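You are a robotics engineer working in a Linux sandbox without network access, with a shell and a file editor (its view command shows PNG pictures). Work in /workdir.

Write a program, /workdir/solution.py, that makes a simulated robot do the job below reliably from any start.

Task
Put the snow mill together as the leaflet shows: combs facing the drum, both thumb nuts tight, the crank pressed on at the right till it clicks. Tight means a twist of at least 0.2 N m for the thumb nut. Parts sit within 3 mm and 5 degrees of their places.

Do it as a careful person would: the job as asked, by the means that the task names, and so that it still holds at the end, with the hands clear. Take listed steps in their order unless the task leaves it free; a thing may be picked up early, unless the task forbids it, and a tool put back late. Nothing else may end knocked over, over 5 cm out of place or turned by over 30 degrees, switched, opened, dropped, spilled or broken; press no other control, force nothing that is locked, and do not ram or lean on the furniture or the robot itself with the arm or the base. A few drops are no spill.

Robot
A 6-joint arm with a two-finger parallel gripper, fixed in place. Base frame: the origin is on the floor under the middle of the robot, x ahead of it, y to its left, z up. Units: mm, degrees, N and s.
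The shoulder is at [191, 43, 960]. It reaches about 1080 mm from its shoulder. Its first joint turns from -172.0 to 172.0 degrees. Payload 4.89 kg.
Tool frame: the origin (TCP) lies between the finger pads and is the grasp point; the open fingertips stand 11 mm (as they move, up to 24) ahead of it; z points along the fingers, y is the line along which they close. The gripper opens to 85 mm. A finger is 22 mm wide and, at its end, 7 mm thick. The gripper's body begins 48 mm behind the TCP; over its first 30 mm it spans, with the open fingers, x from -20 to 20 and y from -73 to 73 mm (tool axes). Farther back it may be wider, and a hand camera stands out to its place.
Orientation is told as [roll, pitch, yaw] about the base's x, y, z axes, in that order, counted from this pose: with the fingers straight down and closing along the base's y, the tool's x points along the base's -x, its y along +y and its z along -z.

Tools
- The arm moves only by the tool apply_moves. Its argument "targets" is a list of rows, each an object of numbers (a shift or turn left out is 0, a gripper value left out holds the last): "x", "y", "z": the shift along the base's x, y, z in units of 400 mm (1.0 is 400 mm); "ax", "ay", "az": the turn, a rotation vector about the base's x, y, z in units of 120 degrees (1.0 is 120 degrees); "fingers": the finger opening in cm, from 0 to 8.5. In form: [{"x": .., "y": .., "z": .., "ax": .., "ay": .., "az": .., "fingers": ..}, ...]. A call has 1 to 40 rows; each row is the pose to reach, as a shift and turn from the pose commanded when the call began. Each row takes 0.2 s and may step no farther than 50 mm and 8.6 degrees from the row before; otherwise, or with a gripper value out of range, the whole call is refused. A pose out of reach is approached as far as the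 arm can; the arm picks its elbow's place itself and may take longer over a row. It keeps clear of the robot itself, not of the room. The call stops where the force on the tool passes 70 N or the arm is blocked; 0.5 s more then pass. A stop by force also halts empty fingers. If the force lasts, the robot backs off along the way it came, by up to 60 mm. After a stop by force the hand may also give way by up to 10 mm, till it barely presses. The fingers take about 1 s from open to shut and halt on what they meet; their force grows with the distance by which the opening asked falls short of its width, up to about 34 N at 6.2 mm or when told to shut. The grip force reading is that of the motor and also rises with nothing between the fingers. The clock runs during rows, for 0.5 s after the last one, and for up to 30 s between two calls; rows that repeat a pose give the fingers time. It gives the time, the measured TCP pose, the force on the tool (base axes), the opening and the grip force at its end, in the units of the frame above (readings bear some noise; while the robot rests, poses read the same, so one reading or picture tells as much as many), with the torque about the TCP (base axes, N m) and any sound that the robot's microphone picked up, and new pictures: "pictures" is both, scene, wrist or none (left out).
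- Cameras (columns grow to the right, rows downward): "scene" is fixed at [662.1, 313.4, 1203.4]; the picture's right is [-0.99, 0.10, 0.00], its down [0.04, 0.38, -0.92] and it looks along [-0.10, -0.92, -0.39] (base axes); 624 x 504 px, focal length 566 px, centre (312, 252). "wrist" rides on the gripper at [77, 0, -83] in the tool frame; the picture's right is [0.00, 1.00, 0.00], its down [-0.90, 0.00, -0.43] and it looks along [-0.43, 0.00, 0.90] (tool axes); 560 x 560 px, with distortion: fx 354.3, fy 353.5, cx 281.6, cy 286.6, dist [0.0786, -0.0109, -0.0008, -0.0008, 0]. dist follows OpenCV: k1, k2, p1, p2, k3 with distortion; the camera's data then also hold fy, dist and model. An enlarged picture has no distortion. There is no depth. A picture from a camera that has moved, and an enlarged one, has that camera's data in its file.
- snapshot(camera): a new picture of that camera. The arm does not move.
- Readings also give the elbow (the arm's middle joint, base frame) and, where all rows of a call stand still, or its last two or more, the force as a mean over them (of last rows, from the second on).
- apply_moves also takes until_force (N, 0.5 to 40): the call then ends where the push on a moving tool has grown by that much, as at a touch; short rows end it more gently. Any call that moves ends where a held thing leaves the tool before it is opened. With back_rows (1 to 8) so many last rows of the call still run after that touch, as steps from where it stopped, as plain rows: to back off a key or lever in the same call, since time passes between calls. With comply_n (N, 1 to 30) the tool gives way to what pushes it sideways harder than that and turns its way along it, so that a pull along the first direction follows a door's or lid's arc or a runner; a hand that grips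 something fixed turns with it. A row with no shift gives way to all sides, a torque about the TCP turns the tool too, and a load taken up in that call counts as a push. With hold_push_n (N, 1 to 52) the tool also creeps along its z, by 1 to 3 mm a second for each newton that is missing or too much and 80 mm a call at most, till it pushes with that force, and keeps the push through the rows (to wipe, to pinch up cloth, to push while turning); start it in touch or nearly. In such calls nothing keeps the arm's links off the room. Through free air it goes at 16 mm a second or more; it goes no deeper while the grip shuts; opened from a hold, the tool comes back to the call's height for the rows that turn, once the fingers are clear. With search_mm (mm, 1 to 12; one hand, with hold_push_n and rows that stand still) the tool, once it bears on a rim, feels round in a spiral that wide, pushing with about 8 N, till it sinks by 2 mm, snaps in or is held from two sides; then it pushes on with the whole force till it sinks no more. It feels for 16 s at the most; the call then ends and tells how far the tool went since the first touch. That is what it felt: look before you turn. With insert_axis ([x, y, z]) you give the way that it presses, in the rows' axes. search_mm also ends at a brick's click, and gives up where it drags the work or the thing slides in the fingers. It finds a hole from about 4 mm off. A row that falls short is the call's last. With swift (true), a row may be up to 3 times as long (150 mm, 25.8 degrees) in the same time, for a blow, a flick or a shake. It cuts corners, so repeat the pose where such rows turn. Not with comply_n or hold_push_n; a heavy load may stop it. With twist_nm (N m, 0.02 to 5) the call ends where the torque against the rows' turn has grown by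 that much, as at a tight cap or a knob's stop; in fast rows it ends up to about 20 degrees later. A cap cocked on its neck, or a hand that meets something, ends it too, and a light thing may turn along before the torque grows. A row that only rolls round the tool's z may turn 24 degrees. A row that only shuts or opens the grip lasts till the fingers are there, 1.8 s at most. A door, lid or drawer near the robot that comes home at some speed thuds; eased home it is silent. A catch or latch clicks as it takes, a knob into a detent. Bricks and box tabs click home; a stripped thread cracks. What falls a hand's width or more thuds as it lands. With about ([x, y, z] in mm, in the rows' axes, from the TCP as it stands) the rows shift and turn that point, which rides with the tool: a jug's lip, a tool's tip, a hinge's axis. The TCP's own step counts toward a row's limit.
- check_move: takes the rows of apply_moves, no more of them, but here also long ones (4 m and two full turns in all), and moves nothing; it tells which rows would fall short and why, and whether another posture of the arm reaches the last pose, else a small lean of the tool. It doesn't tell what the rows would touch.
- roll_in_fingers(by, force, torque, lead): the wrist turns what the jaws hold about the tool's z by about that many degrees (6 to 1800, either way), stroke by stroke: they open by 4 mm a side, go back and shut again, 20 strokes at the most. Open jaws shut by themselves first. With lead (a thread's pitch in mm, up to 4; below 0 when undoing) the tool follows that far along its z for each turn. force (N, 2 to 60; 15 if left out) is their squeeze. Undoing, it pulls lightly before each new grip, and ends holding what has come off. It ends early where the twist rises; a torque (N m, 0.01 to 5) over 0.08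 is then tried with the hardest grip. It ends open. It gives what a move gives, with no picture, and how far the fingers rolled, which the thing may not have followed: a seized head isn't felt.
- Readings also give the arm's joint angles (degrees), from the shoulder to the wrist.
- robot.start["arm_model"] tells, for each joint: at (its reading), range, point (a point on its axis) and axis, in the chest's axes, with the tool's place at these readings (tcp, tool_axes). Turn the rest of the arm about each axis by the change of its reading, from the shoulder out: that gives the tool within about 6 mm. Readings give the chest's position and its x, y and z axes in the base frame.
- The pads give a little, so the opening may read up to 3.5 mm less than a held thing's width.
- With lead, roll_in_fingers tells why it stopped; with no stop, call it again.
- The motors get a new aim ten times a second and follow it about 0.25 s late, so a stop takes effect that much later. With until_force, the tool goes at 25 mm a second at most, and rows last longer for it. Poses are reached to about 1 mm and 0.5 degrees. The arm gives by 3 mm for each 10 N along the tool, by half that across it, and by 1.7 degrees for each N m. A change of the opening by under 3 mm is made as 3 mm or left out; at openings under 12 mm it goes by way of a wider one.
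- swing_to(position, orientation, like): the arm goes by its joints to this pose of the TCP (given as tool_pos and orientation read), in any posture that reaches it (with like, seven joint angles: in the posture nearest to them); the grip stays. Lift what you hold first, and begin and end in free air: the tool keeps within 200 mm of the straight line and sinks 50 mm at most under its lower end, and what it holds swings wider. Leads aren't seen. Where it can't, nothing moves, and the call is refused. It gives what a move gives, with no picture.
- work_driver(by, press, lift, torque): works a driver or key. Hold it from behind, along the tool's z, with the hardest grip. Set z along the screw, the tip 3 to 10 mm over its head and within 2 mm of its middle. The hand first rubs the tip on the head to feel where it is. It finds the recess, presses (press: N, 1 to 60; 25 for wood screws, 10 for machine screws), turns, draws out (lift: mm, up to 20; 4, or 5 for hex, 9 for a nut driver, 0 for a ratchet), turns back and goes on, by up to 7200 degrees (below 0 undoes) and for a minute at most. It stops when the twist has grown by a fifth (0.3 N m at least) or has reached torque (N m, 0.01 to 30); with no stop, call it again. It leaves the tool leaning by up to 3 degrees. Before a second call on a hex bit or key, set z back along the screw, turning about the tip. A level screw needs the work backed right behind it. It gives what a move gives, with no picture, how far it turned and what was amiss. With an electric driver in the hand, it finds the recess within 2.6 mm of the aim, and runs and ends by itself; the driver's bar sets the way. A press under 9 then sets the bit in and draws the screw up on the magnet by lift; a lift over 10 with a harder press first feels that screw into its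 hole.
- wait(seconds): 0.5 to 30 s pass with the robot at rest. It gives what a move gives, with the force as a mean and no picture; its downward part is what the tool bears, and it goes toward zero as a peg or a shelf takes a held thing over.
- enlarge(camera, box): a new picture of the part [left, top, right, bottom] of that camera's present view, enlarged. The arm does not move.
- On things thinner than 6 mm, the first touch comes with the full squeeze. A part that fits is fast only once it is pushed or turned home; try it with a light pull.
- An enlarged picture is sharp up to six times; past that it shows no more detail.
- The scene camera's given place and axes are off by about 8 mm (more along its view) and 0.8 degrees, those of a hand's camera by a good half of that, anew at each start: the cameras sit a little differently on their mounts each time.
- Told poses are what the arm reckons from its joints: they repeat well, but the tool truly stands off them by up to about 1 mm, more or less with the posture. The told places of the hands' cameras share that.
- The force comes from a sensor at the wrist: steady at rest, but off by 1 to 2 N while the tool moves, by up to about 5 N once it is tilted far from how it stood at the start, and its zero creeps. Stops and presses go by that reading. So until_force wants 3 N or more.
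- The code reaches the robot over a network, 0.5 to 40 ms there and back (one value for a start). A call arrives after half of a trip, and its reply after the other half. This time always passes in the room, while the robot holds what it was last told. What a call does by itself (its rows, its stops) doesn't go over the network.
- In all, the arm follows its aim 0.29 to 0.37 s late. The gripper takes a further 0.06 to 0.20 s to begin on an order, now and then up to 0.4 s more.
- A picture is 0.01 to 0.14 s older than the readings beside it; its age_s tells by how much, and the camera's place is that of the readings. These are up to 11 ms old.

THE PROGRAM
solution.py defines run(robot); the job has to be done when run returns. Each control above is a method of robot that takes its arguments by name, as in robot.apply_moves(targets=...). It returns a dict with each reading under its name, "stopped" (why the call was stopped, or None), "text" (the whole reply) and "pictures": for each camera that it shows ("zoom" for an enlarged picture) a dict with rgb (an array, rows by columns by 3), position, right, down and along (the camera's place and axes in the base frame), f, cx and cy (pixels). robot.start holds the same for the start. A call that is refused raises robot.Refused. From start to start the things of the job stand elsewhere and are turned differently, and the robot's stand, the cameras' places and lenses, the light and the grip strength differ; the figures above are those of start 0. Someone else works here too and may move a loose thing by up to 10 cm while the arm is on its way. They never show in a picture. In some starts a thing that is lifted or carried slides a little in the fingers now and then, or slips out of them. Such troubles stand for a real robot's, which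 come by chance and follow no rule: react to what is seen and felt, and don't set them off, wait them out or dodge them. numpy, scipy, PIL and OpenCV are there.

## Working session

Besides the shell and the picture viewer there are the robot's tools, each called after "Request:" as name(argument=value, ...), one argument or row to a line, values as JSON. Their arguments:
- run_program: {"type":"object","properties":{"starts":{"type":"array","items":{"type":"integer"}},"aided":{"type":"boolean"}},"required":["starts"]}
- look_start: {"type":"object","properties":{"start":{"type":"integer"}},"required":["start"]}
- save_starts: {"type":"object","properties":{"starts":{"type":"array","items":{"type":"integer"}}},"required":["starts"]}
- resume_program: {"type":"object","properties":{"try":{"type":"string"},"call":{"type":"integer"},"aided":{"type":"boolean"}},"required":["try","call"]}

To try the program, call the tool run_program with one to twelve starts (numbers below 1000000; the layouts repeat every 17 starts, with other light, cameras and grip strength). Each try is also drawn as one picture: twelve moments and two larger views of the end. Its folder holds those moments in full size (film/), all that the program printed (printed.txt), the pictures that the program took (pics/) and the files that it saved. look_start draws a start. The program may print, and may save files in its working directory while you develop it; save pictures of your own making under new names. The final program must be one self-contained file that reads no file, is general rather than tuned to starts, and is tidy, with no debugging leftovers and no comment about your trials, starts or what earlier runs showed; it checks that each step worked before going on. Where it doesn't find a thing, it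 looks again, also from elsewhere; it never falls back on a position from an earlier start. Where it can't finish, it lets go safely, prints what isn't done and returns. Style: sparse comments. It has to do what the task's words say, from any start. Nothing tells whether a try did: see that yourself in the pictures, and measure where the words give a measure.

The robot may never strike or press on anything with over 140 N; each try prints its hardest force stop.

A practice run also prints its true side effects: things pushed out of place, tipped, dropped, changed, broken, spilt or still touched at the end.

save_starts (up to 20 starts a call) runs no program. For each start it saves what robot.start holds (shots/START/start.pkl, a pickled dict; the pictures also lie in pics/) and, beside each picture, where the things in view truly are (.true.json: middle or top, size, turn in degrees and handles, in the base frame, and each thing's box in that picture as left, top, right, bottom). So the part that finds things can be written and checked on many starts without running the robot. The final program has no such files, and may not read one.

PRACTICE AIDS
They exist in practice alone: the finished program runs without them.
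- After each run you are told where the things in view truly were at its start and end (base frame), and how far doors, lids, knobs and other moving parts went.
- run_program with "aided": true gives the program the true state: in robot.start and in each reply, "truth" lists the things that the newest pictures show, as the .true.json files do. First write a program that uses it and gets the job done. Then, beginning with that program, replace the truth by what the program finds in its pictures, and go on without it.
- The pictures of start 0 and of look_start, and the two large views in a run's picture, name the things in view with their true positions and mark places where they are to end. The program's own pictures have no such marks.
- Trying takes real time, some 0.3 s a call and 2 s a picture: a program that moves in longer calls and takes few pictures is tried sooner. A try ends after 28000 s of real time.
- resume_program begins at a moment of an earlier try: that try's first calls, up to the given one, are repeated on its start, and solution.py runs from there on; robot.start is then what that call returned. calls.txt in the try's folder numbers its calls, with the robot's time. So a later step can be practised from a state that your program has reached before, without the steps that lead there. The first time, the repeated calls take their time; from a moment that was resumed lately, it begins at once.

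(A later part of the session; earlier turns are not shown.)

```bash
cd /workdir; ls; ls src dev runs shots; wc -l src/*.py; cat src/a_geom.py
```

```text
dev
pics
runs
shots
solution.py
src
start0
v
dev:
chk.py
common.py
m1.py
m2.py
m3.py
m4.py
m5.py
m6.py
meas.py
mill.pkl
mills.pkl
s6.pkl
s7.pkl
sheet.py
show.py
t1.py
tile.py
xlib.py

runs:
002_start1
003_start15
004_start15
005_start15
006_start15
007_start15

shots:
0
1
10
11
12
13
14
15
16
2
3
4
5
6
7
8
9

src:
a_geom.py
b_models.py
c_vision.py
  154 src/a_geom.py
  111 src/b_models.py
  220 src/c_vision.py
  485 total
"""Assembles the snow mill. Lengths are in mm, angles in degrees, poses are 4x4 matrices."""
import functools
import itertools

import cv2
import numpy as np
from scipy import ndimage
from scipy.spatial.transform import Rotation


# ---------------------------------------------------------------- geometry

def pose(x=0.0, y=0.0, z=0.0, yaw=0.0, pitch=0.0, roll=0.0):
    T = np.eye(4)
    T[:3, :3] = Rotation.from_euler("xyz", [roll, pitch, yaw], degrees=True).as_matrix()
    T[:3, 3] = x, y, z
    return T


def twist(v):
    """Pose from a shift and a rotation vector."""
    T = np.eye(4)
    T[:3, :3] = cv2.Rodrigues(np.radians(np.asarray(v[3:6], float)))[0]
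    T[:3, 3] = v[:3]
    return T


def untwist(T):
    return np.r_[T[:3, 3], Rotation.from_matrix(T[:3, :3]).as_rotvec(degrees=True)]


def inv(T):
    return np.linalg.inv(T)


def carry(T, points):
    return np.asarray(points, float) @ T[:3, :3].T + T[:3, 3]


def shifted(T, shift):
    T = T.copy()
    T[:3, 3] += shift
    return T


def unit(v):
    return v / np.maximum(np.linalg.norm(v, axis=-1, keepdims=True), 1e-9)


def wrap(angle):
    return (angle + 180.0) % 360.0 - 180.0


def heading(T):
    return np.degrees(np.arctan2(T[1, 0], T[0, 0]))


def gap(A, B):
    """Distance and angle between two poses."""
    v = untwist(inv(A) @ B)
    return np.linalg.norm(v[:3]), np.linalg.norm(v[3:])


class Prism:
    """A convex outline drawn out along an axis. A hollow one has edges but hides nothing."""

    def __init__(self, outline, low, high, axis=2, smooth=False, hollow=False, weight=1.0):
        self.smooth, self.hollow, self.weight = smooth, hollow, weight
        o = np.array(outline, float)
        after = np.roll(o, -1, 0)
        if np.sum(o[:, 0] * after[:, 1] - o[:, 1] * after[:, 0]) < 0:
            o = o[::-1]
        axes = np.delete(np.eye(3), axis, 0)
        side = unit(np.roll(o, -1, 0) - o)
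        low, high = sorted((low, high))
        self.up = np.eye(3)[axis]
        self.sides = np.c_[side[:, 1], -side[:, 0]] @ axes
        self.foot, self.top = o @ axes + self.up * low, o @ axes + self.up * high
        self.corners = np.vstack([self.foot, self.top])
        self.normals = np.vstack([self.sides, self.up, -self.up])
        self.offsets = np.r_[np.sum(self.sides * self.foot, 1), high, -low]

    def edges(self):
        """Each edge's ends, the normals of its faces, and whether it shows in outline only."""
        for k in range(len(self.foot)):
            yield self.top[k], self.top[(k + 1) % len(self.foot)], self.sides[k], self.up, False
            if not self.hollow:
                yield self.foot[k], self.foot[(k + 1) % len(self.foot)], self.sides[k], -self.up, False
                yield self.foot[k], self.top[k], self.sides[k - 1], self.sides[k], self.smooth

    def distance(self, points):
        """A lower bound of each point's distance, negative inside."""
        return np.max(points @ self.normals.T - self.offsets, axis=1)


def box(x0, x1, y0, y1, z0, z1, **kind):
    return Prism([(x0, y0), (x1, y0), (x1, y1), (x0, y1)], z0, z1, **kind)


def rod(radius, low, high, at=(0, 0), axis=2, **kind):
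    a = np.arange(24) * np.pi / 12
    return Prism(np.c_[np.cos(a), np.sin(a)] * radius * 1.005 + at, low, high, axis, smooth=True, **kind)


def bevelled(x0, x1, y0, y1, c):
    return [(x0 + c, y0), (x1 - c, y0), (x1, y0 + c), (x1, y1 - c),
            (x1 - c, y1), (x0 + c, y1), (x0, y1 - c), (x0, y0 + c)]


class Model:
    """A union of prisms, with points sampled along its edges."""

    def __init__(self, prisms, step=2.0):
        self.solids = [p for p in prisms if not p.hollow]
        self.corners = np.vstack([p.corners for p in prisms])
        self.middle = (self.corners.min(0) + self.corners.max(0)) / 2
        self.radius = np.linalg.norm(self.corners - self.middle, axis=1).max()
        rows = []
        for prism in prisms:
            for a, b, n1, n2, soft in prism.edges():
                length = np.linalg.norm(b - a)
                count = max(1, int(length / step))
                at = (np.arange(count)[:, None] + 0.5) / count
                rest = np.r_[(b - a) / length, n1, n2, soft, prism.hollow, prism.weight * length / count]
                rows.append(np.c_[a + at * (b - a), np.tile(rest, (count, 1))])
        rows = np.vstack(rows)
        self.frame = np.vstack([rows[:, :3], self.corners])
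        p, n1, n2 = rows[:, 0:3], rows[:, 6:9], rows[:, 9:12]
        filled = sum(self.distance(p + 0.2 * unit(d)) < 0 for d in (n1 - n2, n2 - n1, n1 + n2))
        rows = rows[((filled % 2 == 0) | (rows[:, 13] > 0)) & (rows[:, 14] > 0)]
        self.points, self.tangents, self.n1, self.n2 = (rows[:, k:k + 3] for k in (0, 3, 6, 9))
        self.soft, self.weights = rows[:, 12] > 0, rows[:, 14]

    def distance(self, points):
        return np.min([s.distance(points) for s in self.solids], axis=0)

    def hides(self, points, eye, slack=-0.12):
        """Which points are hidden from the eye, both in the model's frame."""
        hidden = np.zeros(len(points), bool)
        rays, reach = unit(eye - points), np.linalg.norm(eye - points, axis=1)
        for s in self.solids:
            rate = rays @ s.normals.T
            t = (s.offsets + slack - points @ s.normals.T) / np.where(np.abs(rate) < 1e-9, 1e-9, rate)
            enter = np.where(rate <= -1e-9, t, 0).max(1)
            leave = np.where(rate > -1e-9, t, np.inf).min(1)
            hidden |= np.maximum(enter, 0) < np.minimum(leave, reach)
        return hidden

    def showing(self, eye):
        """Indices of the edge points that the eye sees."""
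        rays = unit(eye - self.points)
        a, b = np.sum(rays * self.n1, 1), np.sum(rays * self.n2, 1)
        index = np.flatnonzero(np.where(self.soft, a * b <= 0, np.maximum(a, b) > 0))
        return index[~self.hides(self.points[index], eye)]
```

```bash
cd /workdir; cat src/b_models.py src/c_vision.py; cat dev/common.py dev/t1.py
```

```text
# ---------------------------------------------------------------- the kit
# Each part is drawn as it sits in the mill: x to the right, y to the back, z up.

SIDES = (1, -1)
STUD = np.array([38.2, 78.4])


def mill_shape():
    parts = [box(-74, 74, -94, 63.8, 0, 5.8, weight=0.5), box(-46.7, 46.7, 44.7, 49.5, 5.8, 72, weight=0.5)]
    for s in SIDES:
        parts += [box(-40.2, 40.2, s * 34, s * 46, 70.7, 120), box(s * 40.2, s * 52.1, -46, 46, 70.7, 84),
                  box(s * 46.7, s * 53.7, -49.5, 49.5, 5.8, 72, weight=0.5),
                  box(s * 25.8, s * 50.7, s * 46, s * 90.5, 109.3, 120, weight=0.4),
                  rod(2.95, 120, 134.6, s * STUD), box(s * 41, s * 46, -62.1, 44.7, 60.7, 66.4, weight=0.5)]
        for t in SIDES:
            parts += [box(s * 40.2, s * 52.1, t * 12.7, t * 46, 84, 120),
                      box(s * 36.2, s * 40.2, t * 24.6, t * 28.4, 70.7, 116.9, weight=0.3)]
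    return Model(parts, 2.5)


def block_shape(height, groove_up):
    """A bearing or a keeper: an H that straddles the wall, with a groove for the shaft."""
    def level(outline):
        return [(y, z if groove_up else height - z) for y, z in outline]

    def wing(t, y):
        return [(t * 5.4, 0), (t * (y - 1), 0), (t * y, 1), (t * y, height - 1),
                (t * (y - 1), height), (t * 5.4, height)]

    floor = height - (5.25 if groove_up else 4.3)
    parts = [Prism(level([(-2.7, 0), (2.7, 0), (2.7, floor), (-2.7, floor)]), -9.6, 9.6, 0)]
    for t in SIDES:
        parts += [Prism(level([(t * 2.7, 0), (t * 5.4, 0), (t * 5.4, floor + 2.6), (t * 2.7, floor)]), -9.6, 9.6, 0),
                  Prism(wing(t, 12.1), -6.6, 6.6, 0)]
        parts += [Prism(wing(t, 16), s * 6.6, s * 9.6, 0) for s in SIDES]
    return Model(parts, 1.0)


def comb_shape():
    tooth = [(2, 0), (17, 0), (17, 19.9), (2, 35.9)]
    return Model([box(-39.5, 39.5, -2, 2, 0, 41), box(-12, 12, -2, 2, 41, 59.9)]
                 + [Prism(tooth, x - 2, x + 2, 0) for x in (-21, -7, 7, 21)], 1.5)


def hopper_shape():
    parts = []
    for s in SIDES:
        parts += [box(-39, 39, s * 36.3, s * 39, 3.4, 49.7), box(s * 36.3, s * 39, -36.3, 36.3, 3.4, 49.7),
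                  box(s * 36.3, s * 56.2, -46, 46, 0, 3.4), box(-36.3, 36.3, s * 36.3, s * 46, 0, 3.4),
                  box(s * 25.1, s * 51.2, s * 46, s * 91.3, 0, 3.4), rod(4, 0, 3.4, s * STUD, hollow=True)]
    return Model(parts, 2.5)


def drum_shape():
    return Model([rod(5, -59.4, 77.3, axis=0), rod(11, -35.5, 35.5, axis=0)]
                 + [rod(16.5, x - 2, x + 2, axis=0, weight=0.15) for x in (-28, -14, 0, 14, 28)], 1.5)


def rest_shape():
    parts = [box(-56, 56, -20, 20, 0, 5)]
    for s in SIDES:
        parts += [box(s * 41.3, s * 51.1, -6.2, 6.2, 5, 28)]
        parts += [box(s * 41.3, s * 51.1, t * 6.2, t * 18, 5, 35) for t in SIDES]
    return Model(parts)


MILL = mill_shape()
BEARING = block_shape(16.0, True)
KEEPER = block_shape(19.4, False)
COMB = comb_shape()
HOPPER = hopper_shape()
DRUM = drum_shape()
REST = rest_shape()
DRAWER = Model([Prism(bevelled(-44, 44, -44, 44, 4), 0, 51.6, smooth=True),
                Prism(bevelled(-41.2, 41.2, -41.2, 41.2, 3), 0, 51.6, hollow=True),
                box(-6, 6, -63.6, -44, 13.3, 44.8, weight=0.6)], 2.5)
SCREEN = Model([box(-44.4, 44.4, -44.4, 44.4, 0, 2.7), box(-19.9, 19.9, -54.5, -44.4, 0, 2.7),
                box(-5.6, 5.6, -68.5, -48.6, 0, 21.7, weight=0.5)], 2.5)
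NUT = Model([rod(13.6, 5.8, 19), rod(8, 0, 5.8, weight=0), rod(3.3, 0, 19, hollow=True, weight=2)], 1.0)
LID = Model([box(-41, 41, -41, 41, 8.4, 11), box(-35, 35, -35, 35, 0, 8.4, weight=0.3),
             rod(10.8, 11, 31.5, weight=0.5)], 2.5)
CRANK = Model([rod(11, 0, 23, axis=0), box(17.1, 22.1, 0, 71.8, -6.8, 6.8),
               rod(10.9, 29, 56.5, (64.3, 0), 0, weight=0.6), rod(7, 22.1, 59.5, (64.3, 0), 0, weight=0)], 1.5)


def fingertip(width):
    """How far the fingertips stand ahead of the TCP at this opening."""
    return np.sqrt(57.15 ** 2 - (width / 2 - 5.25) ** 2) - 32.9


@functools.lru_cache(maxsize=None)
def gripper_shape(width):
    y, tip = width / 2, fingertip(width)
    elbow = (58 + 0.14 * width, -68 - 0.27 * width)
    pad = [(-11, tip - 37.5), (11, tip - 37.5), (11, tip - 2.7), (8.5, tip), (-8.5, tip), (-11, tip - 2.7)]
    parts = [box(-20, 20, -42, 42, -100, -48, weight=0), rod(39, -200, -100, weight=0),
             box(-58, -30, -15, 15, -126, -81, weight=0),
             Prism([(38, -135), (98, -116), (88, -82), (64, -93), (38, -118)], -15, 15, 1, weight=0)]
    for s in SIDES:
        link = [(y - 1, tip - 37.5), (y + 16, tip - 36), (y + 33, tip - 46), (elbow[0] + 6, elbow[1]),
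                (elbow[0], elbow[1] - 8), (8, -80)]
        parts += [Prism(pad, s * y, s * (y + 6.6), 1),
                  box(-8, 8, s * (y + 6.6), s * (y + 13.5), tip - 38, tip - 6.5, weight=0),
                  Prism([(s * a, b) for a, b in link], -19.5, 19.5, 0, weight=0)]
    return Model(parts, 3.0)


def gripper(width):
    return gripper_shape(round(float(width) * 5) / 5)


# ---------------------------------------------------------------- vision

class View:
    """An undistorted picture, with the camera's pose and, for the hand camera, the tool's."""

    def __init__(self, picture, camera, tool=None, width=None):
        self.rgb = np.ascontiguousarray(picture["rgb"])
        self.f, self.centre = picture["f"], np.array([picture["cx"], picture["cy"]]) - 0.5
        self.camera, self.tool, self.width = camera, tool, width
        self.size = np.array(self.rgb.shape[1::-1])
        self.image = cv2.GaussianBlur(self.rgb.astype(np.float32), (0, 0), 0.8)
        steps = np.linalg.norm(np.diff(self.image, axis=1), axis=2)
        self.grain = max(0.6, float(np.median(steps[steps > 0.05])))

    def project(self, local):
        return local[..., :2] / np.maximum(local[..., 2:], 1.0) * self.f + self.centre

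    def pixel(self, points):
        return self.project(carry(inv(self.camera), points))

    def inside(self, pixels, border=4):
        return np.all((pixels >= border) & (pixels < self.size - border - 1), axis=-1)

    def hand(self):
        return [] if self.tool is None else [(gripper(self.width), self.tool)]

    def mask(self, things):
        """The pixels that these (model, pose) pairs cover."""
        mask = np.zeros(self.rgb.shape[:2], np.uint8)
        for model, T in things:
            for solid in model.solids:
                local = carry(inv(self.camera) @ T, solid.corners)
                if local[:, 2].min() > 8:
                    cv2.fillConvexPoly(mask, cv2.convexHull(np.int32(self.project(local).round())), 1)
        return mask

    @functools.lru_cache(maxsize=6)
    def field(self, blur):
        return direction_field(self.image, 2.5 * self.grain, blur)

    def nearest_edges(self, pixels, normals, radius):
        """For each pixel, the offset along its normal to the likeliest edge, and that edge's weight."""
        stride = 0.5 if radius < 8 else 1.0
        offsets = np.arange(-radius - 2, radius + 2.01, stride)
        along = normals[:, ::-1] * [-1, 1]
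        at = (pixels[:, None, None] + offsets[:, None, None] * normals[:, None, None]
              + np.arange(-2, 3)[:, None] * along[:, None, None]).reshape(len(pixels), -1, 2)
        strip = cv2.remap(self.image, at.astype(np.float32), None, cv2.INTER_LINEAR, borderMode=cv2.BORDER_REPLICATE)
        strip = strip.reshape(len(pixels), len(offsets), 5, 3).mean(2)
        slope = np.linalg.norm(strip[:, 2:] - strip[:, :-2], axis=2) / (2 * stride)
        left, mid, right, offsets = slope[:, :-2], slope[:, 1:-1], slope[:, 2:], offsets[2:-2]
        strength = mid / (mid + 5 * self.grain) * ((mid > left) & (mid >= right) & (mid > 1.6 * self.grain))
        best = np.arange(len(pixels)), np.argmax(strength * np.exp(-1.4 * (offsets / radius) ** 2), axis=1)
        bend = np.minimum(left[best] - 2 * mid[best] + right[best], -1e-6)
        return offsets[best[1]] + np.clip(0.5 * (left - right)[best] / bend, -1, 1) * stride, strength[best]


def direction_field(image, floor, blur):
    """Edge directions as doubled-angle vectors, near 1 long on any clear edge."""
    gx, gy = (cv2.Sobel(image, cv2.CV_32F, k, 1 - k, scale=0.125) for k in (1, 0))
    xx, yy, xy = (cv2.transform(a * b, np.ones((1, 3))) for a, b in ((gx, gx), (gy, gy), (gx, gy)))
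    return cv2.GaussianBlur(np.dstack([xx - yy, 2 * xy]) / (xx + yy + floor ** 2)[..., None], (0, 0), blur)


class Outline:
    """The edges of a model that a view should show, given the things that may hide them."""

    def __init__(self, view, model, T, others=(), hand=True):
        eye = view.camera[:3, 3]
        index = model.showing(carry(inv(T), eye))
        world = carry(T, model.points[index])
        keep = view.inside(view.pixel(world))
        keep &= np.abs(np.sum(unit(eye - world) * (model.tangents[index] @ T[:3, :3].T), 1)) < 0.97
        for other, O in list(others) + (view.hand() if hand else []):
            keep[keep] = ~other.hides(carry(inv(O), world[keep]), carry(inv(O), eye), slack=0.2)
        index = index[keep]
        self.view, self.points = view, model.points[index]
        self.tangents, self.weights = model.tangents[index], model.weights[index]
        self.scale = view.f / np.linalg.norm(carry(T, model.middle) - eye)

    def project(self, local, pick=slice(None)):
        """Pixels and edge normals for one model-to-camera transform, or for a stack of them."""
        turn, shift = np.swapaxes(local[..., :3, :3], -1, -2), local[..., None, :3, 3]
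        pixels = self.view.project(self.points[pick] @ turn + shift)
        ahead = self.view.project((self.points[pick] + 0.1 * self.tangents[pick]) @ turn + shift)
        return pixels, unit(ahead - pixels)[..., ::-1] * [-1, 1]

    def match(self, poses, blur):
        """Weighted sum of the edge evidence for each of a stack of poses."""
        pick = slice(None, None, 1 + len(self.points) // 160)
        pixels, n = self.project(inv(self.view.camera) @ poses, pick)
        col, row = np.moveaxis(np.clip(pixels.round().astype(int), 0, self.view.size - 1), -1, 0)
        field = self.view.field(max(0.7, round(blur * self.scale * 2) / 2))[row, col]
        evidence = field[..., 0] * (n[..., 0] ** 2 - n[..., 1] ** 2) + field[..., 1] * 2 * n[..., 0] * n[..., 1]
        return evidence @ self.weights[pick] * pick.step


def grid(*axes):
    """Twists on a grid; each axis is (index, reach, step)."""
    twists = np.zeros((1, 6))
    for index, reach, step in axes:
        values = np.arange(-round(reach / step), round(reach / step) + 1) * step
        twists = (twists[:, None] + values[:, None] * np.eye(6)[index]).reshape(-1, 6)
    stack = np.tile(np.eye(4), (len(twists), 1, 1))
    stack[:, :3, :3] = Rotation.from_rotvec(twists[:, 3:], degrees=True).as_matrix()
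    stack[:, :3, 3] = twists[:, :3]
    return stack


def best_match(views, model, T, poses, others=(), blur=0.5):
    """The pose near T that the pictures bear out best, and its score."""
    outlines = [o for o in (Outline(v, model, T, others) for v in views) if len(o.points)]
    if not outlines:
        return T, 0.0
    scores = sum(o.match(poses, blur) for o in outlines) / sum(o.weights.sum() for o in outlines)
    return poses[np.argmax(scores)], float(scores.max())


def adjust(outlines, place, sigma, reaches):
    """Robust least squares on edge distances. place(x) gives each outline's model-to-camera transform."""
    sigma = np.maximum(np.array(sigma, float), 1e-4)
    x, support = np.zeros(len(sigma)), 0.0
    live = [k for k, o in enumerate(outlines) if len(o.points)]
    for reach in reaches if live else ():
        now, nudged = place(x), [place(x + 0.01 * e) for e in np.eye(len(x))]
        rows = []
        for k in live:
            o = outlines[k]
            pixels, normals = o.project(now[k])
            radius = int(reach * o.scale + 2)
            miss, strength = o.view.nearest_edges(pixels, normals, radius)
            moved = o.project(np.array([n[k] for n in nudged]))[0]
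            slopes = np.sum((moved - pixels) * normals, 2).T / 0.01
            noise = np.full(len(miss), 0.5 + 0.08 * o.scale)
            rows.append(np.c_[miss, strength, o.weights, noise, np.full(len(miss), radius), slopes])
        rows = np.vstack(rows)
        (miss, strength, length, noise, radius), J = rows[:, :5].T, rows[:, 5:]
        step = np.zeros(len(x))
        for k in range(7):
            error = miss - J @ step
            w = strength * length / 6 / noise ** 2 / (1 + (error / np.maximum(noise, radius / (1.5 + k))) ** 2) ** 2
            step = np.linalg.solve(J.T @ (J * w[:, None]) + np.diag(sigma ** -2), J.T @ (w * miss) - x / sigma ** 2)
        x = x + step
        support = np.sum(length * ((np.abs(miss - J @ step) < 1.5 * noise) & (strength > 0))) / length.sum()
    return x, float(support)


def refine(views, model, T, sigma, others=(), reaches=(1.5, 0.8, 0.4, 0.2), axes=None):
    """Fits a model's pose. sigma gives its freedom along and about the axes (default: level, at its middle)."""
    if axes is None:
        axes = pose(*carry(T, model.middle))
    rest = inv(axes) @ T
    outlines = [Outline(v, model, T, others) for v in views]
    eyes = [inv(v.camera) @ axes for v in views]
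    x, support = adjust(outlines, lambda x: [e @ twist(x) @ rest for e in eyes], sigma, reaches)
    return axes @ twist(x) @ rest, support


class TableMap:
    """Pictures laid onto level planes over a patch of the table, for finding shapes at any place and turn."""

    STEP, BINS, MARGIN = 2.0, 12, 60

    def __init__(self, views, origin, xs, ys, others=()):
        self.views, self.origin, self.corner = views, origin, np.array([xs[0], ys[0]])
        self.fine = np.stack(np.meshgrid(np.arange(*xs, self.STEP / 2), np.arange(*ys, self.STEP / 2)), -1)
        self.clear = [1 - cv2.dilate(v.mask(list(others) + v.hand()), np.ones((7, 7))) for v in views]
        self.levels = {}

    def laid(self, height):
        """Each picture on the plane at this height, with a mask of where it shows that plane."""
        for view, clear in zip(self.views, self.clear):
            A = inv(view.camera) @ self.origin @ pose(*self.corner, height)
            K = np.array([[view.f, 0, view.centre[0]], [0, view.f, view.centre[1]], [0, 0, 1]])
            H = K @ np.c_[A[:3, :2] * self.STEP / 2, A[:3, 3]]
            size, flags = self.fine.shape[1::-1], cv2.WARP_INVERSE_MAP | cv2.INTER_LINEAR
            seen = cv2.erode(cv2.warpPerspective(clear, H, size, flags=flags), np.ones((5, 5)))
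            yield view, cv2.warpPerspective(view.image, H, size, flags=flags), seen.astype(np.float32)

    def level(self, height):
        if height not in self.levels:
            total, count = 0.0, 0.35
            for view, image, seen in self.laid(height):
                total = total + direction_field(image, 3.5 * view.grain, 0.8)[::2, ::2] * seen[::2, ::2, None]
                count = count + seen[::2, ::2]
            field = np.pad(total / count[..., None], ((self.MARGIN,) * 2,) * 2 + ((0, 0),))
            angles = np.arange(self.BINS) * 2 * np.pi / self.BINS
            self.levels[height] = [np.int8(field @ np.float32([np.cos(a), np.sin(a)]) * 100) for a in angles]
        return self.levels[height]

    def find(self, model, lying, period, count):
        """The likeliest poses of a model that lies as given and looks the same after each period of turn."""
        index = model.showing(carry(inv(lying), [0.3, 0.2, 3000]))
        points, along = carry(lying, model.points[index]), model.tangents[index] @ lying[:3, :3].T
        share = np.cumsum(model.weights[index] * (np.hypot(*along[:, :2].T) > 0.6))
        pick = np.searchsorted(share, (np.arange(90) + 0.5) / 90 * share[-1])
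        points, along = points[pick], along[pick]
        centre = carry(lying, model.middle) * [1, 1, 0]
        planes = [self.level(int(round(z / 4)) * 4) for z in points[:, 2]]
        rows, cols = np.array(planes[0][0].shape) - 2 * self.MARGIN
        best, turn = np.full((rows, cols), -30000, np.int16), np.zeros((rows, cols), np.float32)
        for yaw in np.linspace(0, period, int(np.ceil(period / np.clip(170 / model.radius, 2.5, 8))), endpoint=False):
            cells = np.int32(np.round(carry(pose(yaw=yaw), points - centre)[:, :2] / self.STEP)) + self.MARGIN
            bins = np.round((np.degrees(np.arctan2(along[:, 1], along[:, 0])) + yaw + 90) / 180 * self.BINS)
            score = np.zeros((rows, cols), np.int16)
            for plane, (c, r), b in zip(planes, cells, np.int32(bins) % self.BINS):
                score += plane[b][r:r + rows, c:c + cols]
            turn[score > best] = yaw
            best = np.maximum(best, score)
        peaks = np.argwhere((best == ndimage.maximum_filter(best, 9)) & (best > 900))
        peaks = sorted(map(tuple, peaks), key=lambda p: -best[p])[:count]
        return [self.origin @ pose(*(self.corner + self.STEP * np.array(p[::-1])), 0, turn[p]) @ pose(*-centre) @ lying
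                for p in peaks]


def teal(rgb):
    hue, saturation, value = np.moveaxis(cv2.cvtColor(cv2.GaussianBlur(rgb, (0, 0), 1), cv2.COLOR_RGB2HSV), -1, 0)
    return (hue > 76) & (hue < 100) & (saturation > 75) & (value > 14)
import sys,pickle,json,time,glob
def load(files='abc'):
    g={}
    exec(compile(''.join(open(f).read() for f in sorted(glob.glob('/workdir/src/[%s]_*.py'%files))),'sol','exec'),g); return g
from common import *
globals().update(load())
from PIL import Image
np.set_printoptions(suppress=True,linewidth=170,precision=1)
def camT(p):
    T=np.eye(4); T[:3,:3]=Rotation.from_matrix(np.c_[p['right'],p['down'],p['along']]).as_matrix(); T[:3,3]=p['position']; return T
out={}; ims=[]
for s in range(17):
    d=pickle.load(open(f'/workdir/shots/{s}/start.pkl','rb')); p=d['pictures']['scene']; v=View(p,camT(p))
    m=teal(v.rgb); m=cv2.morphologyEx(np.uint8(m),cv2.MORPH_OPEN,np.ones((5,5)))
    n,lab,st,cen=cv2.connectedComponentsWithStats(m)
    L=[]
    for k in range(1,n):
        r=v.camera[:3,:3]@np.r_[(cen[k]-v.centre)/v.f,1]; t=(805-v.camera[2,3])/r[2]
        if t>0: L.append((st[k,4]*(t/v.f)**2,v.camera[:3,3]+t*r))
    L.sort(key=lambda a:-a[0])
    c=[l for l in L if np.hypot(*l[1][:2])<1100][0][1]
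    t=time.time(); tm=TableMap([v],pose(c[0],c[1],740),(-150,150),(-150,150)); C=tm.find(MILL,np.eye(4),180,4)
    R=[]
    for T in C:
        for f in (0,180):
            T1=T@pose(yaw=f); T1,sc=best_match([v],MILL,T1,T1@grid((0,6,2),(1,6,2),(2,8,4),(5,3,1.5)),blur=1.5); T1,su=refine([v],MILL,T1,[5,5,5,.1,.1,3],reaches=(3,2,1)); R.append((su,T1))
    su,T=max(R,key=lambda a:a[0]); out[s]=T
    print(s,[(int(a),b[:2].round()) for a,b in L[:3]],round(su,2),T[:3,3],round(heading(T),1),round(time.time()-t,1))
pickle.dump(out,open('mills.pkl','wb'))
```

```bash
cd /workdir; cat dev/xlib.py; cat solution.py | head -150; cat dev/tile.py dev/show.py
```

```text
import numpy as np, cv2, pickle, time
from scipy.spatial.transform import Rotation as Rot
R0=np.diag([-1.,1.,-1.])
def rpy2R(o): return Rot.from_euler('xyz',o,degrees=True).as_matrix()@R0
def Rz(a): return Rot.from_euler('z',a,degrees=True).as_matrix()
def Ry(a): return Rot.from_euler('y',a,degrees=True).as_matrix()
def Rx(a): return Rot.from_euler('x',a,degrees=True).as_matrix()
def down(yaw,pitch=0): return Rz(yaw)@Ry(pitch)@R0
CAM=np.array([77.,0,-83.])
class X:
    def __init__(s,robot):
        s.r=robot; s.last=robot.start; s.p=np.array(s.last['tool_pos'],float); s.R=rpy2R(s.last['orientation']); s.shots=[]
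    def yawpitch(s):
        o=s.last['orientation']; j=s.last['joint angles']
        y=j[0]-j[6]
        return o[2]+360*round((y-o[2])/360),o[1]
    def sync(s):
        p=np.array(s.last['tool_pos'],float); R=rpy2R(s.last['orientation'])
        if np.linalg.norm(p-s.p)>3 or np.degrees(Rot.from_matrix(R@s.R.T).magnitude())>1.2:
            print('short',s.last['text'],s.p); s.p=p; s.R=R
    def go(s,p,yaw,pitch=0,fingers=None,step=45,**kw):
        y0,q0=s.yawpitch(); s.sync(); p=np.array(p,float); p0=s.p.copy()
        n=int(max(1,np.ceil(np.linalg.norm(p-p0)/step),np.ceil(np.hypot(yaw-y0,pitch-q0)/7.5)))
        P=[(p0+(p-p0)*k/n,down(y0+(yaw-y0)*k/n,q0+(pitch-q0)*k/n)) for k in range(1,n+1)]
        while P:
            c,P=P[:20],P[20:]
            rows=[]
            for a,R in c:
                d=(a-s.p)/400; w=Rot.from_matrix(R@s.R.T).as_rotvec(degrees=True)/120
                row=dict(x=d[0],y=d[1],z=d[2],ax=w[0],ay=w[1],az=w[2])
                if fingers is not None: row['fingers']=fingers/10
                rows.append({k:float(v) for k,v in row.items()})
            s.last=s.r.apply_moves(targets=rows,**kw); s.p,s.R=c[-1]
            if s.last['stopped']:
                print('STOP',s.last['text']); s.p=np.array(s.last['tool_pos'],float); s.R=rpy2R(s.last['orientation']); break
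        return s.last
    def view(s,T,yaw,dist,pitch=25.5,safe=None):
        R=down(yaw,pitch); al=R@np.array([-0.4305,0,0.9026])
        p=np.array(T,float)-al*dist-R@CAM
        if safe is not None and p[2]<safe: print('too low',p); return None
        return s.go(p,yaw,pitch)
    def shot(s,name,T=None,size=None):
        if T is None: r=s.r.snapshot(camera='wrist'); pic=r['pictures']['wrist']
        else:
            R=rpy2R(s.last['orientation']); c=np.array(s.last['tool_pos'])+R@CAM
            A=R@np.array([[0,1,0],[-.9026,0,-.4305],[-.4305,0,.9026]]).T
            q=A.T@(np.array(T)-c); u=281.6+354.3*q[0]/q[2]; v=286.6+354.3*q[1]/q[2]; h=max(47,354.3*size/2/q[2])
            box=[int(max(0,u-h)),int(max(0,v-h)),int(min(560,u+h)),int(min(560,v+h))]
            r=s.r.enlarge(camera='wrist',box=box); pic=r['pictures']['zoom']; pic['box']=box
        pic['name']=name; pic['tool_pos']=s.last['tool_pos']; pic['orientation']=s.last['orientation']; pic['joints']=s.last['joint angles']
        s.shots.append(pic); return pic
    def save(s): pickle.dump(s.shots,open('shots.pkl','wb'))
import numpy as np, cv2, pickle, time
from scipy.spatial.transform import Rotation as Rot
R0=np.diag([-1.,1.,-1.])
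def rpy2R(o): return Rot.from_euler('xyz',o,degrees=True).as_matrix()@R0
def Rz(a): return Rot.from_euler('z',a,degrees=True).as_matrix()
def Ry(a): return Rot.from_euler('y',a,degrees=True).as_matrix()
def Rx(a): return Rot.from_euler('x',a,degrees=True).as_matrix()
def down(yaw,pitch=0): return Rz(yaw)@Ry(pitch)@R0
CAM=np.array([77.,0,-83.])
class X:
    def __init__(s,robot):
        s.r=robot; s.last=robot.start; s.p=np.array(s.last['tool_pos'],float); s.R=rpy2R(s.last['orientation']); s.shots=[]
    def yawpitch(s):
        o=s.last['orientation']; j=s.last['joint angles']
        y=j[0]-j[6]
        return o[2]+360*round((y-o[2])/360),o[1]
    def sync(s):
        p=np.array(s.last['tool_pos'],float); R=rpy2R(s.last['orientation'])
        if np.linalg.norm(p-s.p)>3 or np.degrees(Rot.from_matrix(R@s.R.T).magnitude())>1.2:
            print('short',s.last['text'],s.p); s.p=p; s.R=R
    def go(s,p,yaw,pitch=0,fingers=None,step=45,**kw):
        y0,q0=s.yawpitch(); s.sync(); p=np.array(p,float); p0=s.p.copy()
        n=int(max(1,np.ceil(np.linalg.norm(p-p0)/step),np.ceil(np.hypot(yaw-y0,pitch-q0)/7.5)))
        P=[(p0+(p-p0)*k/n,down(y0+(yaw-y0)*k/n,q0+(pitch-q0)*k/n)) for k in range(1,n+1)]
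        while P:
            c,P=P[:20],P[20:]
            rows=[]
            for a,R in c:
                d=(a-s.p)/400; w=Rot.from_matrix(R@s.R.T).as_rotvec(degrees=True)/120
                row=dict(x=d[0],y=d[1],z=d[2],ax=w[0],ay=w[1],az=w[2])
                if fingers is not None: row['fingers']=fingers/10
                rows.append({k:float(v) for k,v in row.items()})
            s.last=s.r.apply_moves(targets=rows,**kw); s.p,s.R=c[-1]
            if s.last['stopped']:
                print('STOP',s.last['text']); s.p=np.array(s.last['tool_pos'],float); s.R=rpy2R(s.last['orientation']); break
        return s.last
    def view(s,T,yaw,dist,pitch=25.5,safe=None):
        R=down(yaw,pitch); al=R@np.array([-0.4305,0,0.9026])
        p=np.array(T,float)-al*dist-R@CAM
        if safe is not None and p[2]<safe: print('too low',p); return None
        return s.go(p,yaw,pitch)
    def shot(s,name,T=None,size=None):
        if T is None: r=s.r.snapshot(camera='wrist'); pic=r['pictures']['wrist']
        else:
            R=rpy2R(s.last['orientation']); c=np.array(s.last['tool_pos'])+R@CAM
            A=R@np.array([[0,1,0],[-.9026,0,-.4305],[-.4305,0,.9026]]).T
            q=A.T@(np.array(T)-c); u=281.6+354.3*q[0]/q[2]; v=286.6+354.3*q[1]/q[2]; h=max(47,354.3*size/2/q[2])
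            box=[int(max(0,u-h)),int(max(0,v-h)),int(min(560,u+h)),int(min(560,v+h))]
            r=s.r.enlarge(camera='wrist',box=box); pic=r['pictures']['zoom']; pic['box']=box
        pic['name']=name; pic['tool_pos']=s.last['tool_pos']; pic['orientation']=s.last['orientation']; pic['joints']=s.last['joint angles']
        s.shots.append(pic); return pic
    def save(s): pickle.dump(s.shots,open('shots.pkl','wb'))
def run(robot):
    x=X(robot)
    T=np.array([343,-590,859.])
    for yaw in (-45,-135,-225,45):
        for h,back in ((45,0),(130,10),(260,50)):
            d=np.array([np.cos(np.radians(yaw)),np.sin(np.radians(yaw)),0])
            x.go(T-d*back+[0,0,h],yaw); x.last=robot.wait(seconds=0.7)
            x.shot('mill',T,190)
    x.go([520,-330,1000],-90)
    for w in (85,70,55,40,27,19,10,3,0):
        x.go(x.p,-90,fingers=w); x.last=robot.wait(seconds=1.0)
        r=robot.enlarge(camera='wrist',box=[281-int(w*1.7+110),560-2*int(w*.3+110),281+int(w*1.7+110),560]); p=r['pictures']['zoom']; p.update(name='f%d'%w,width=x.last['width'],tool_pos=x.last['tool_pos'],orientation=x.last['orientation']); x.shots.append(p)
        print(w,x.last['width'],x.last['grip_force'],p['rgb'].shape,x.last['tool_pos'])
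    c=robot.start['pictures']['scene']
    for yaw,w in ((-90,85),(-90,25),(0,25)):
        x.go([430,-450,900],yaw,fingers=w); x.last=robot.wait(seconds=1.0)
        q=np.array([c['right'],c['down'],c['along']])@(x.p+[0,0,70]-c['position']); u=c['cx']+c['f']*q[0]/q[2]; v=c['cy']+c['f']*q[1]/q[2]
        p=robot.enlarge(camera='scene',box=[int(u-105),int(v-85),int(u+105),int(v+85)])['pictures']['zoom']; p.update(name='g',tool_pos=x.last['tool_pos'],orientation=x.last['orientation']); x.shots.append(p)
    x.save()
    for d in ([0,0,0],[0,0,0],[.3,0,0],[.3,0,0],[0,.3,0],[0,-.3,0],[-.6,0,0],[0,0,1],[0,0,-1],[20,0,0],[0,20,0],[0,0,20],[0,0,-20],[0,0,0]):
        r=x.go(x.p+d,0); a=np.array(r['tool_pos'])-x.p; r2=robot.wait(seconds=1); print(d,a.round(2),r['orientation'],(np.array(r2['tool_pos'])-x.p).round(2),r2['orientation'],r['force'],r2['mean force'])
import sys,numpy as np
from PIL import Image, ImageDraw
out=sys.argv[1]; n=int(sys.argv[2]); sc=float(sys.argv[3]); fs=sys.argv[4:]
ims=[Image.open(f).convert('RGB') for f in fs]
ims=[i.resize((int(i.width*sc),int(i.height*sc)),Image.LANCZOS) for i in ims]
w=max(i.width for i in ims);h=max(i.height for i in ims)
S=Image.new('RGB',(w*n,h*((len(ims)+n-1)//n)))
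for k,i in enumerate(ims):
    ImageDraw.Draw(i).text((3,3),fs[k].split('/')[-1],fill=(255,255,0))
    S.paste(i,(k%n*w,k//n*h))
S.save(out)
import sys,pickle,numpy as np
from PIL import Image, ImageDraw
S=pickle.load(open(sys.argv[1],'rb')); n=int(sys.argv[2]); sc=float(sys.argv[3]); ids=eval(sys.argv[4])
ims=[Image.fromarray(S[i]['rgb']) for i in ids]
ims=[i.resize((int(i.width*sc),int(i.height*sc)),Image.LANCZOS) for i in ims]
w=max(i.width for i in ims);h=max(i.height for i in ims)
O=Image.new('RGB',(w*n,h*((len(ims)+n-1)//n)))
for k,(i,j) in enumerate(zip(ims,ids)):
    ImageDraw.Draw(i).text((3,3),f"{j} {S[j].get('name','')}",fill=(255,255,0))
    O.paste(i,(k%n*w,k//n*h))
O.save('v/t.png')
```

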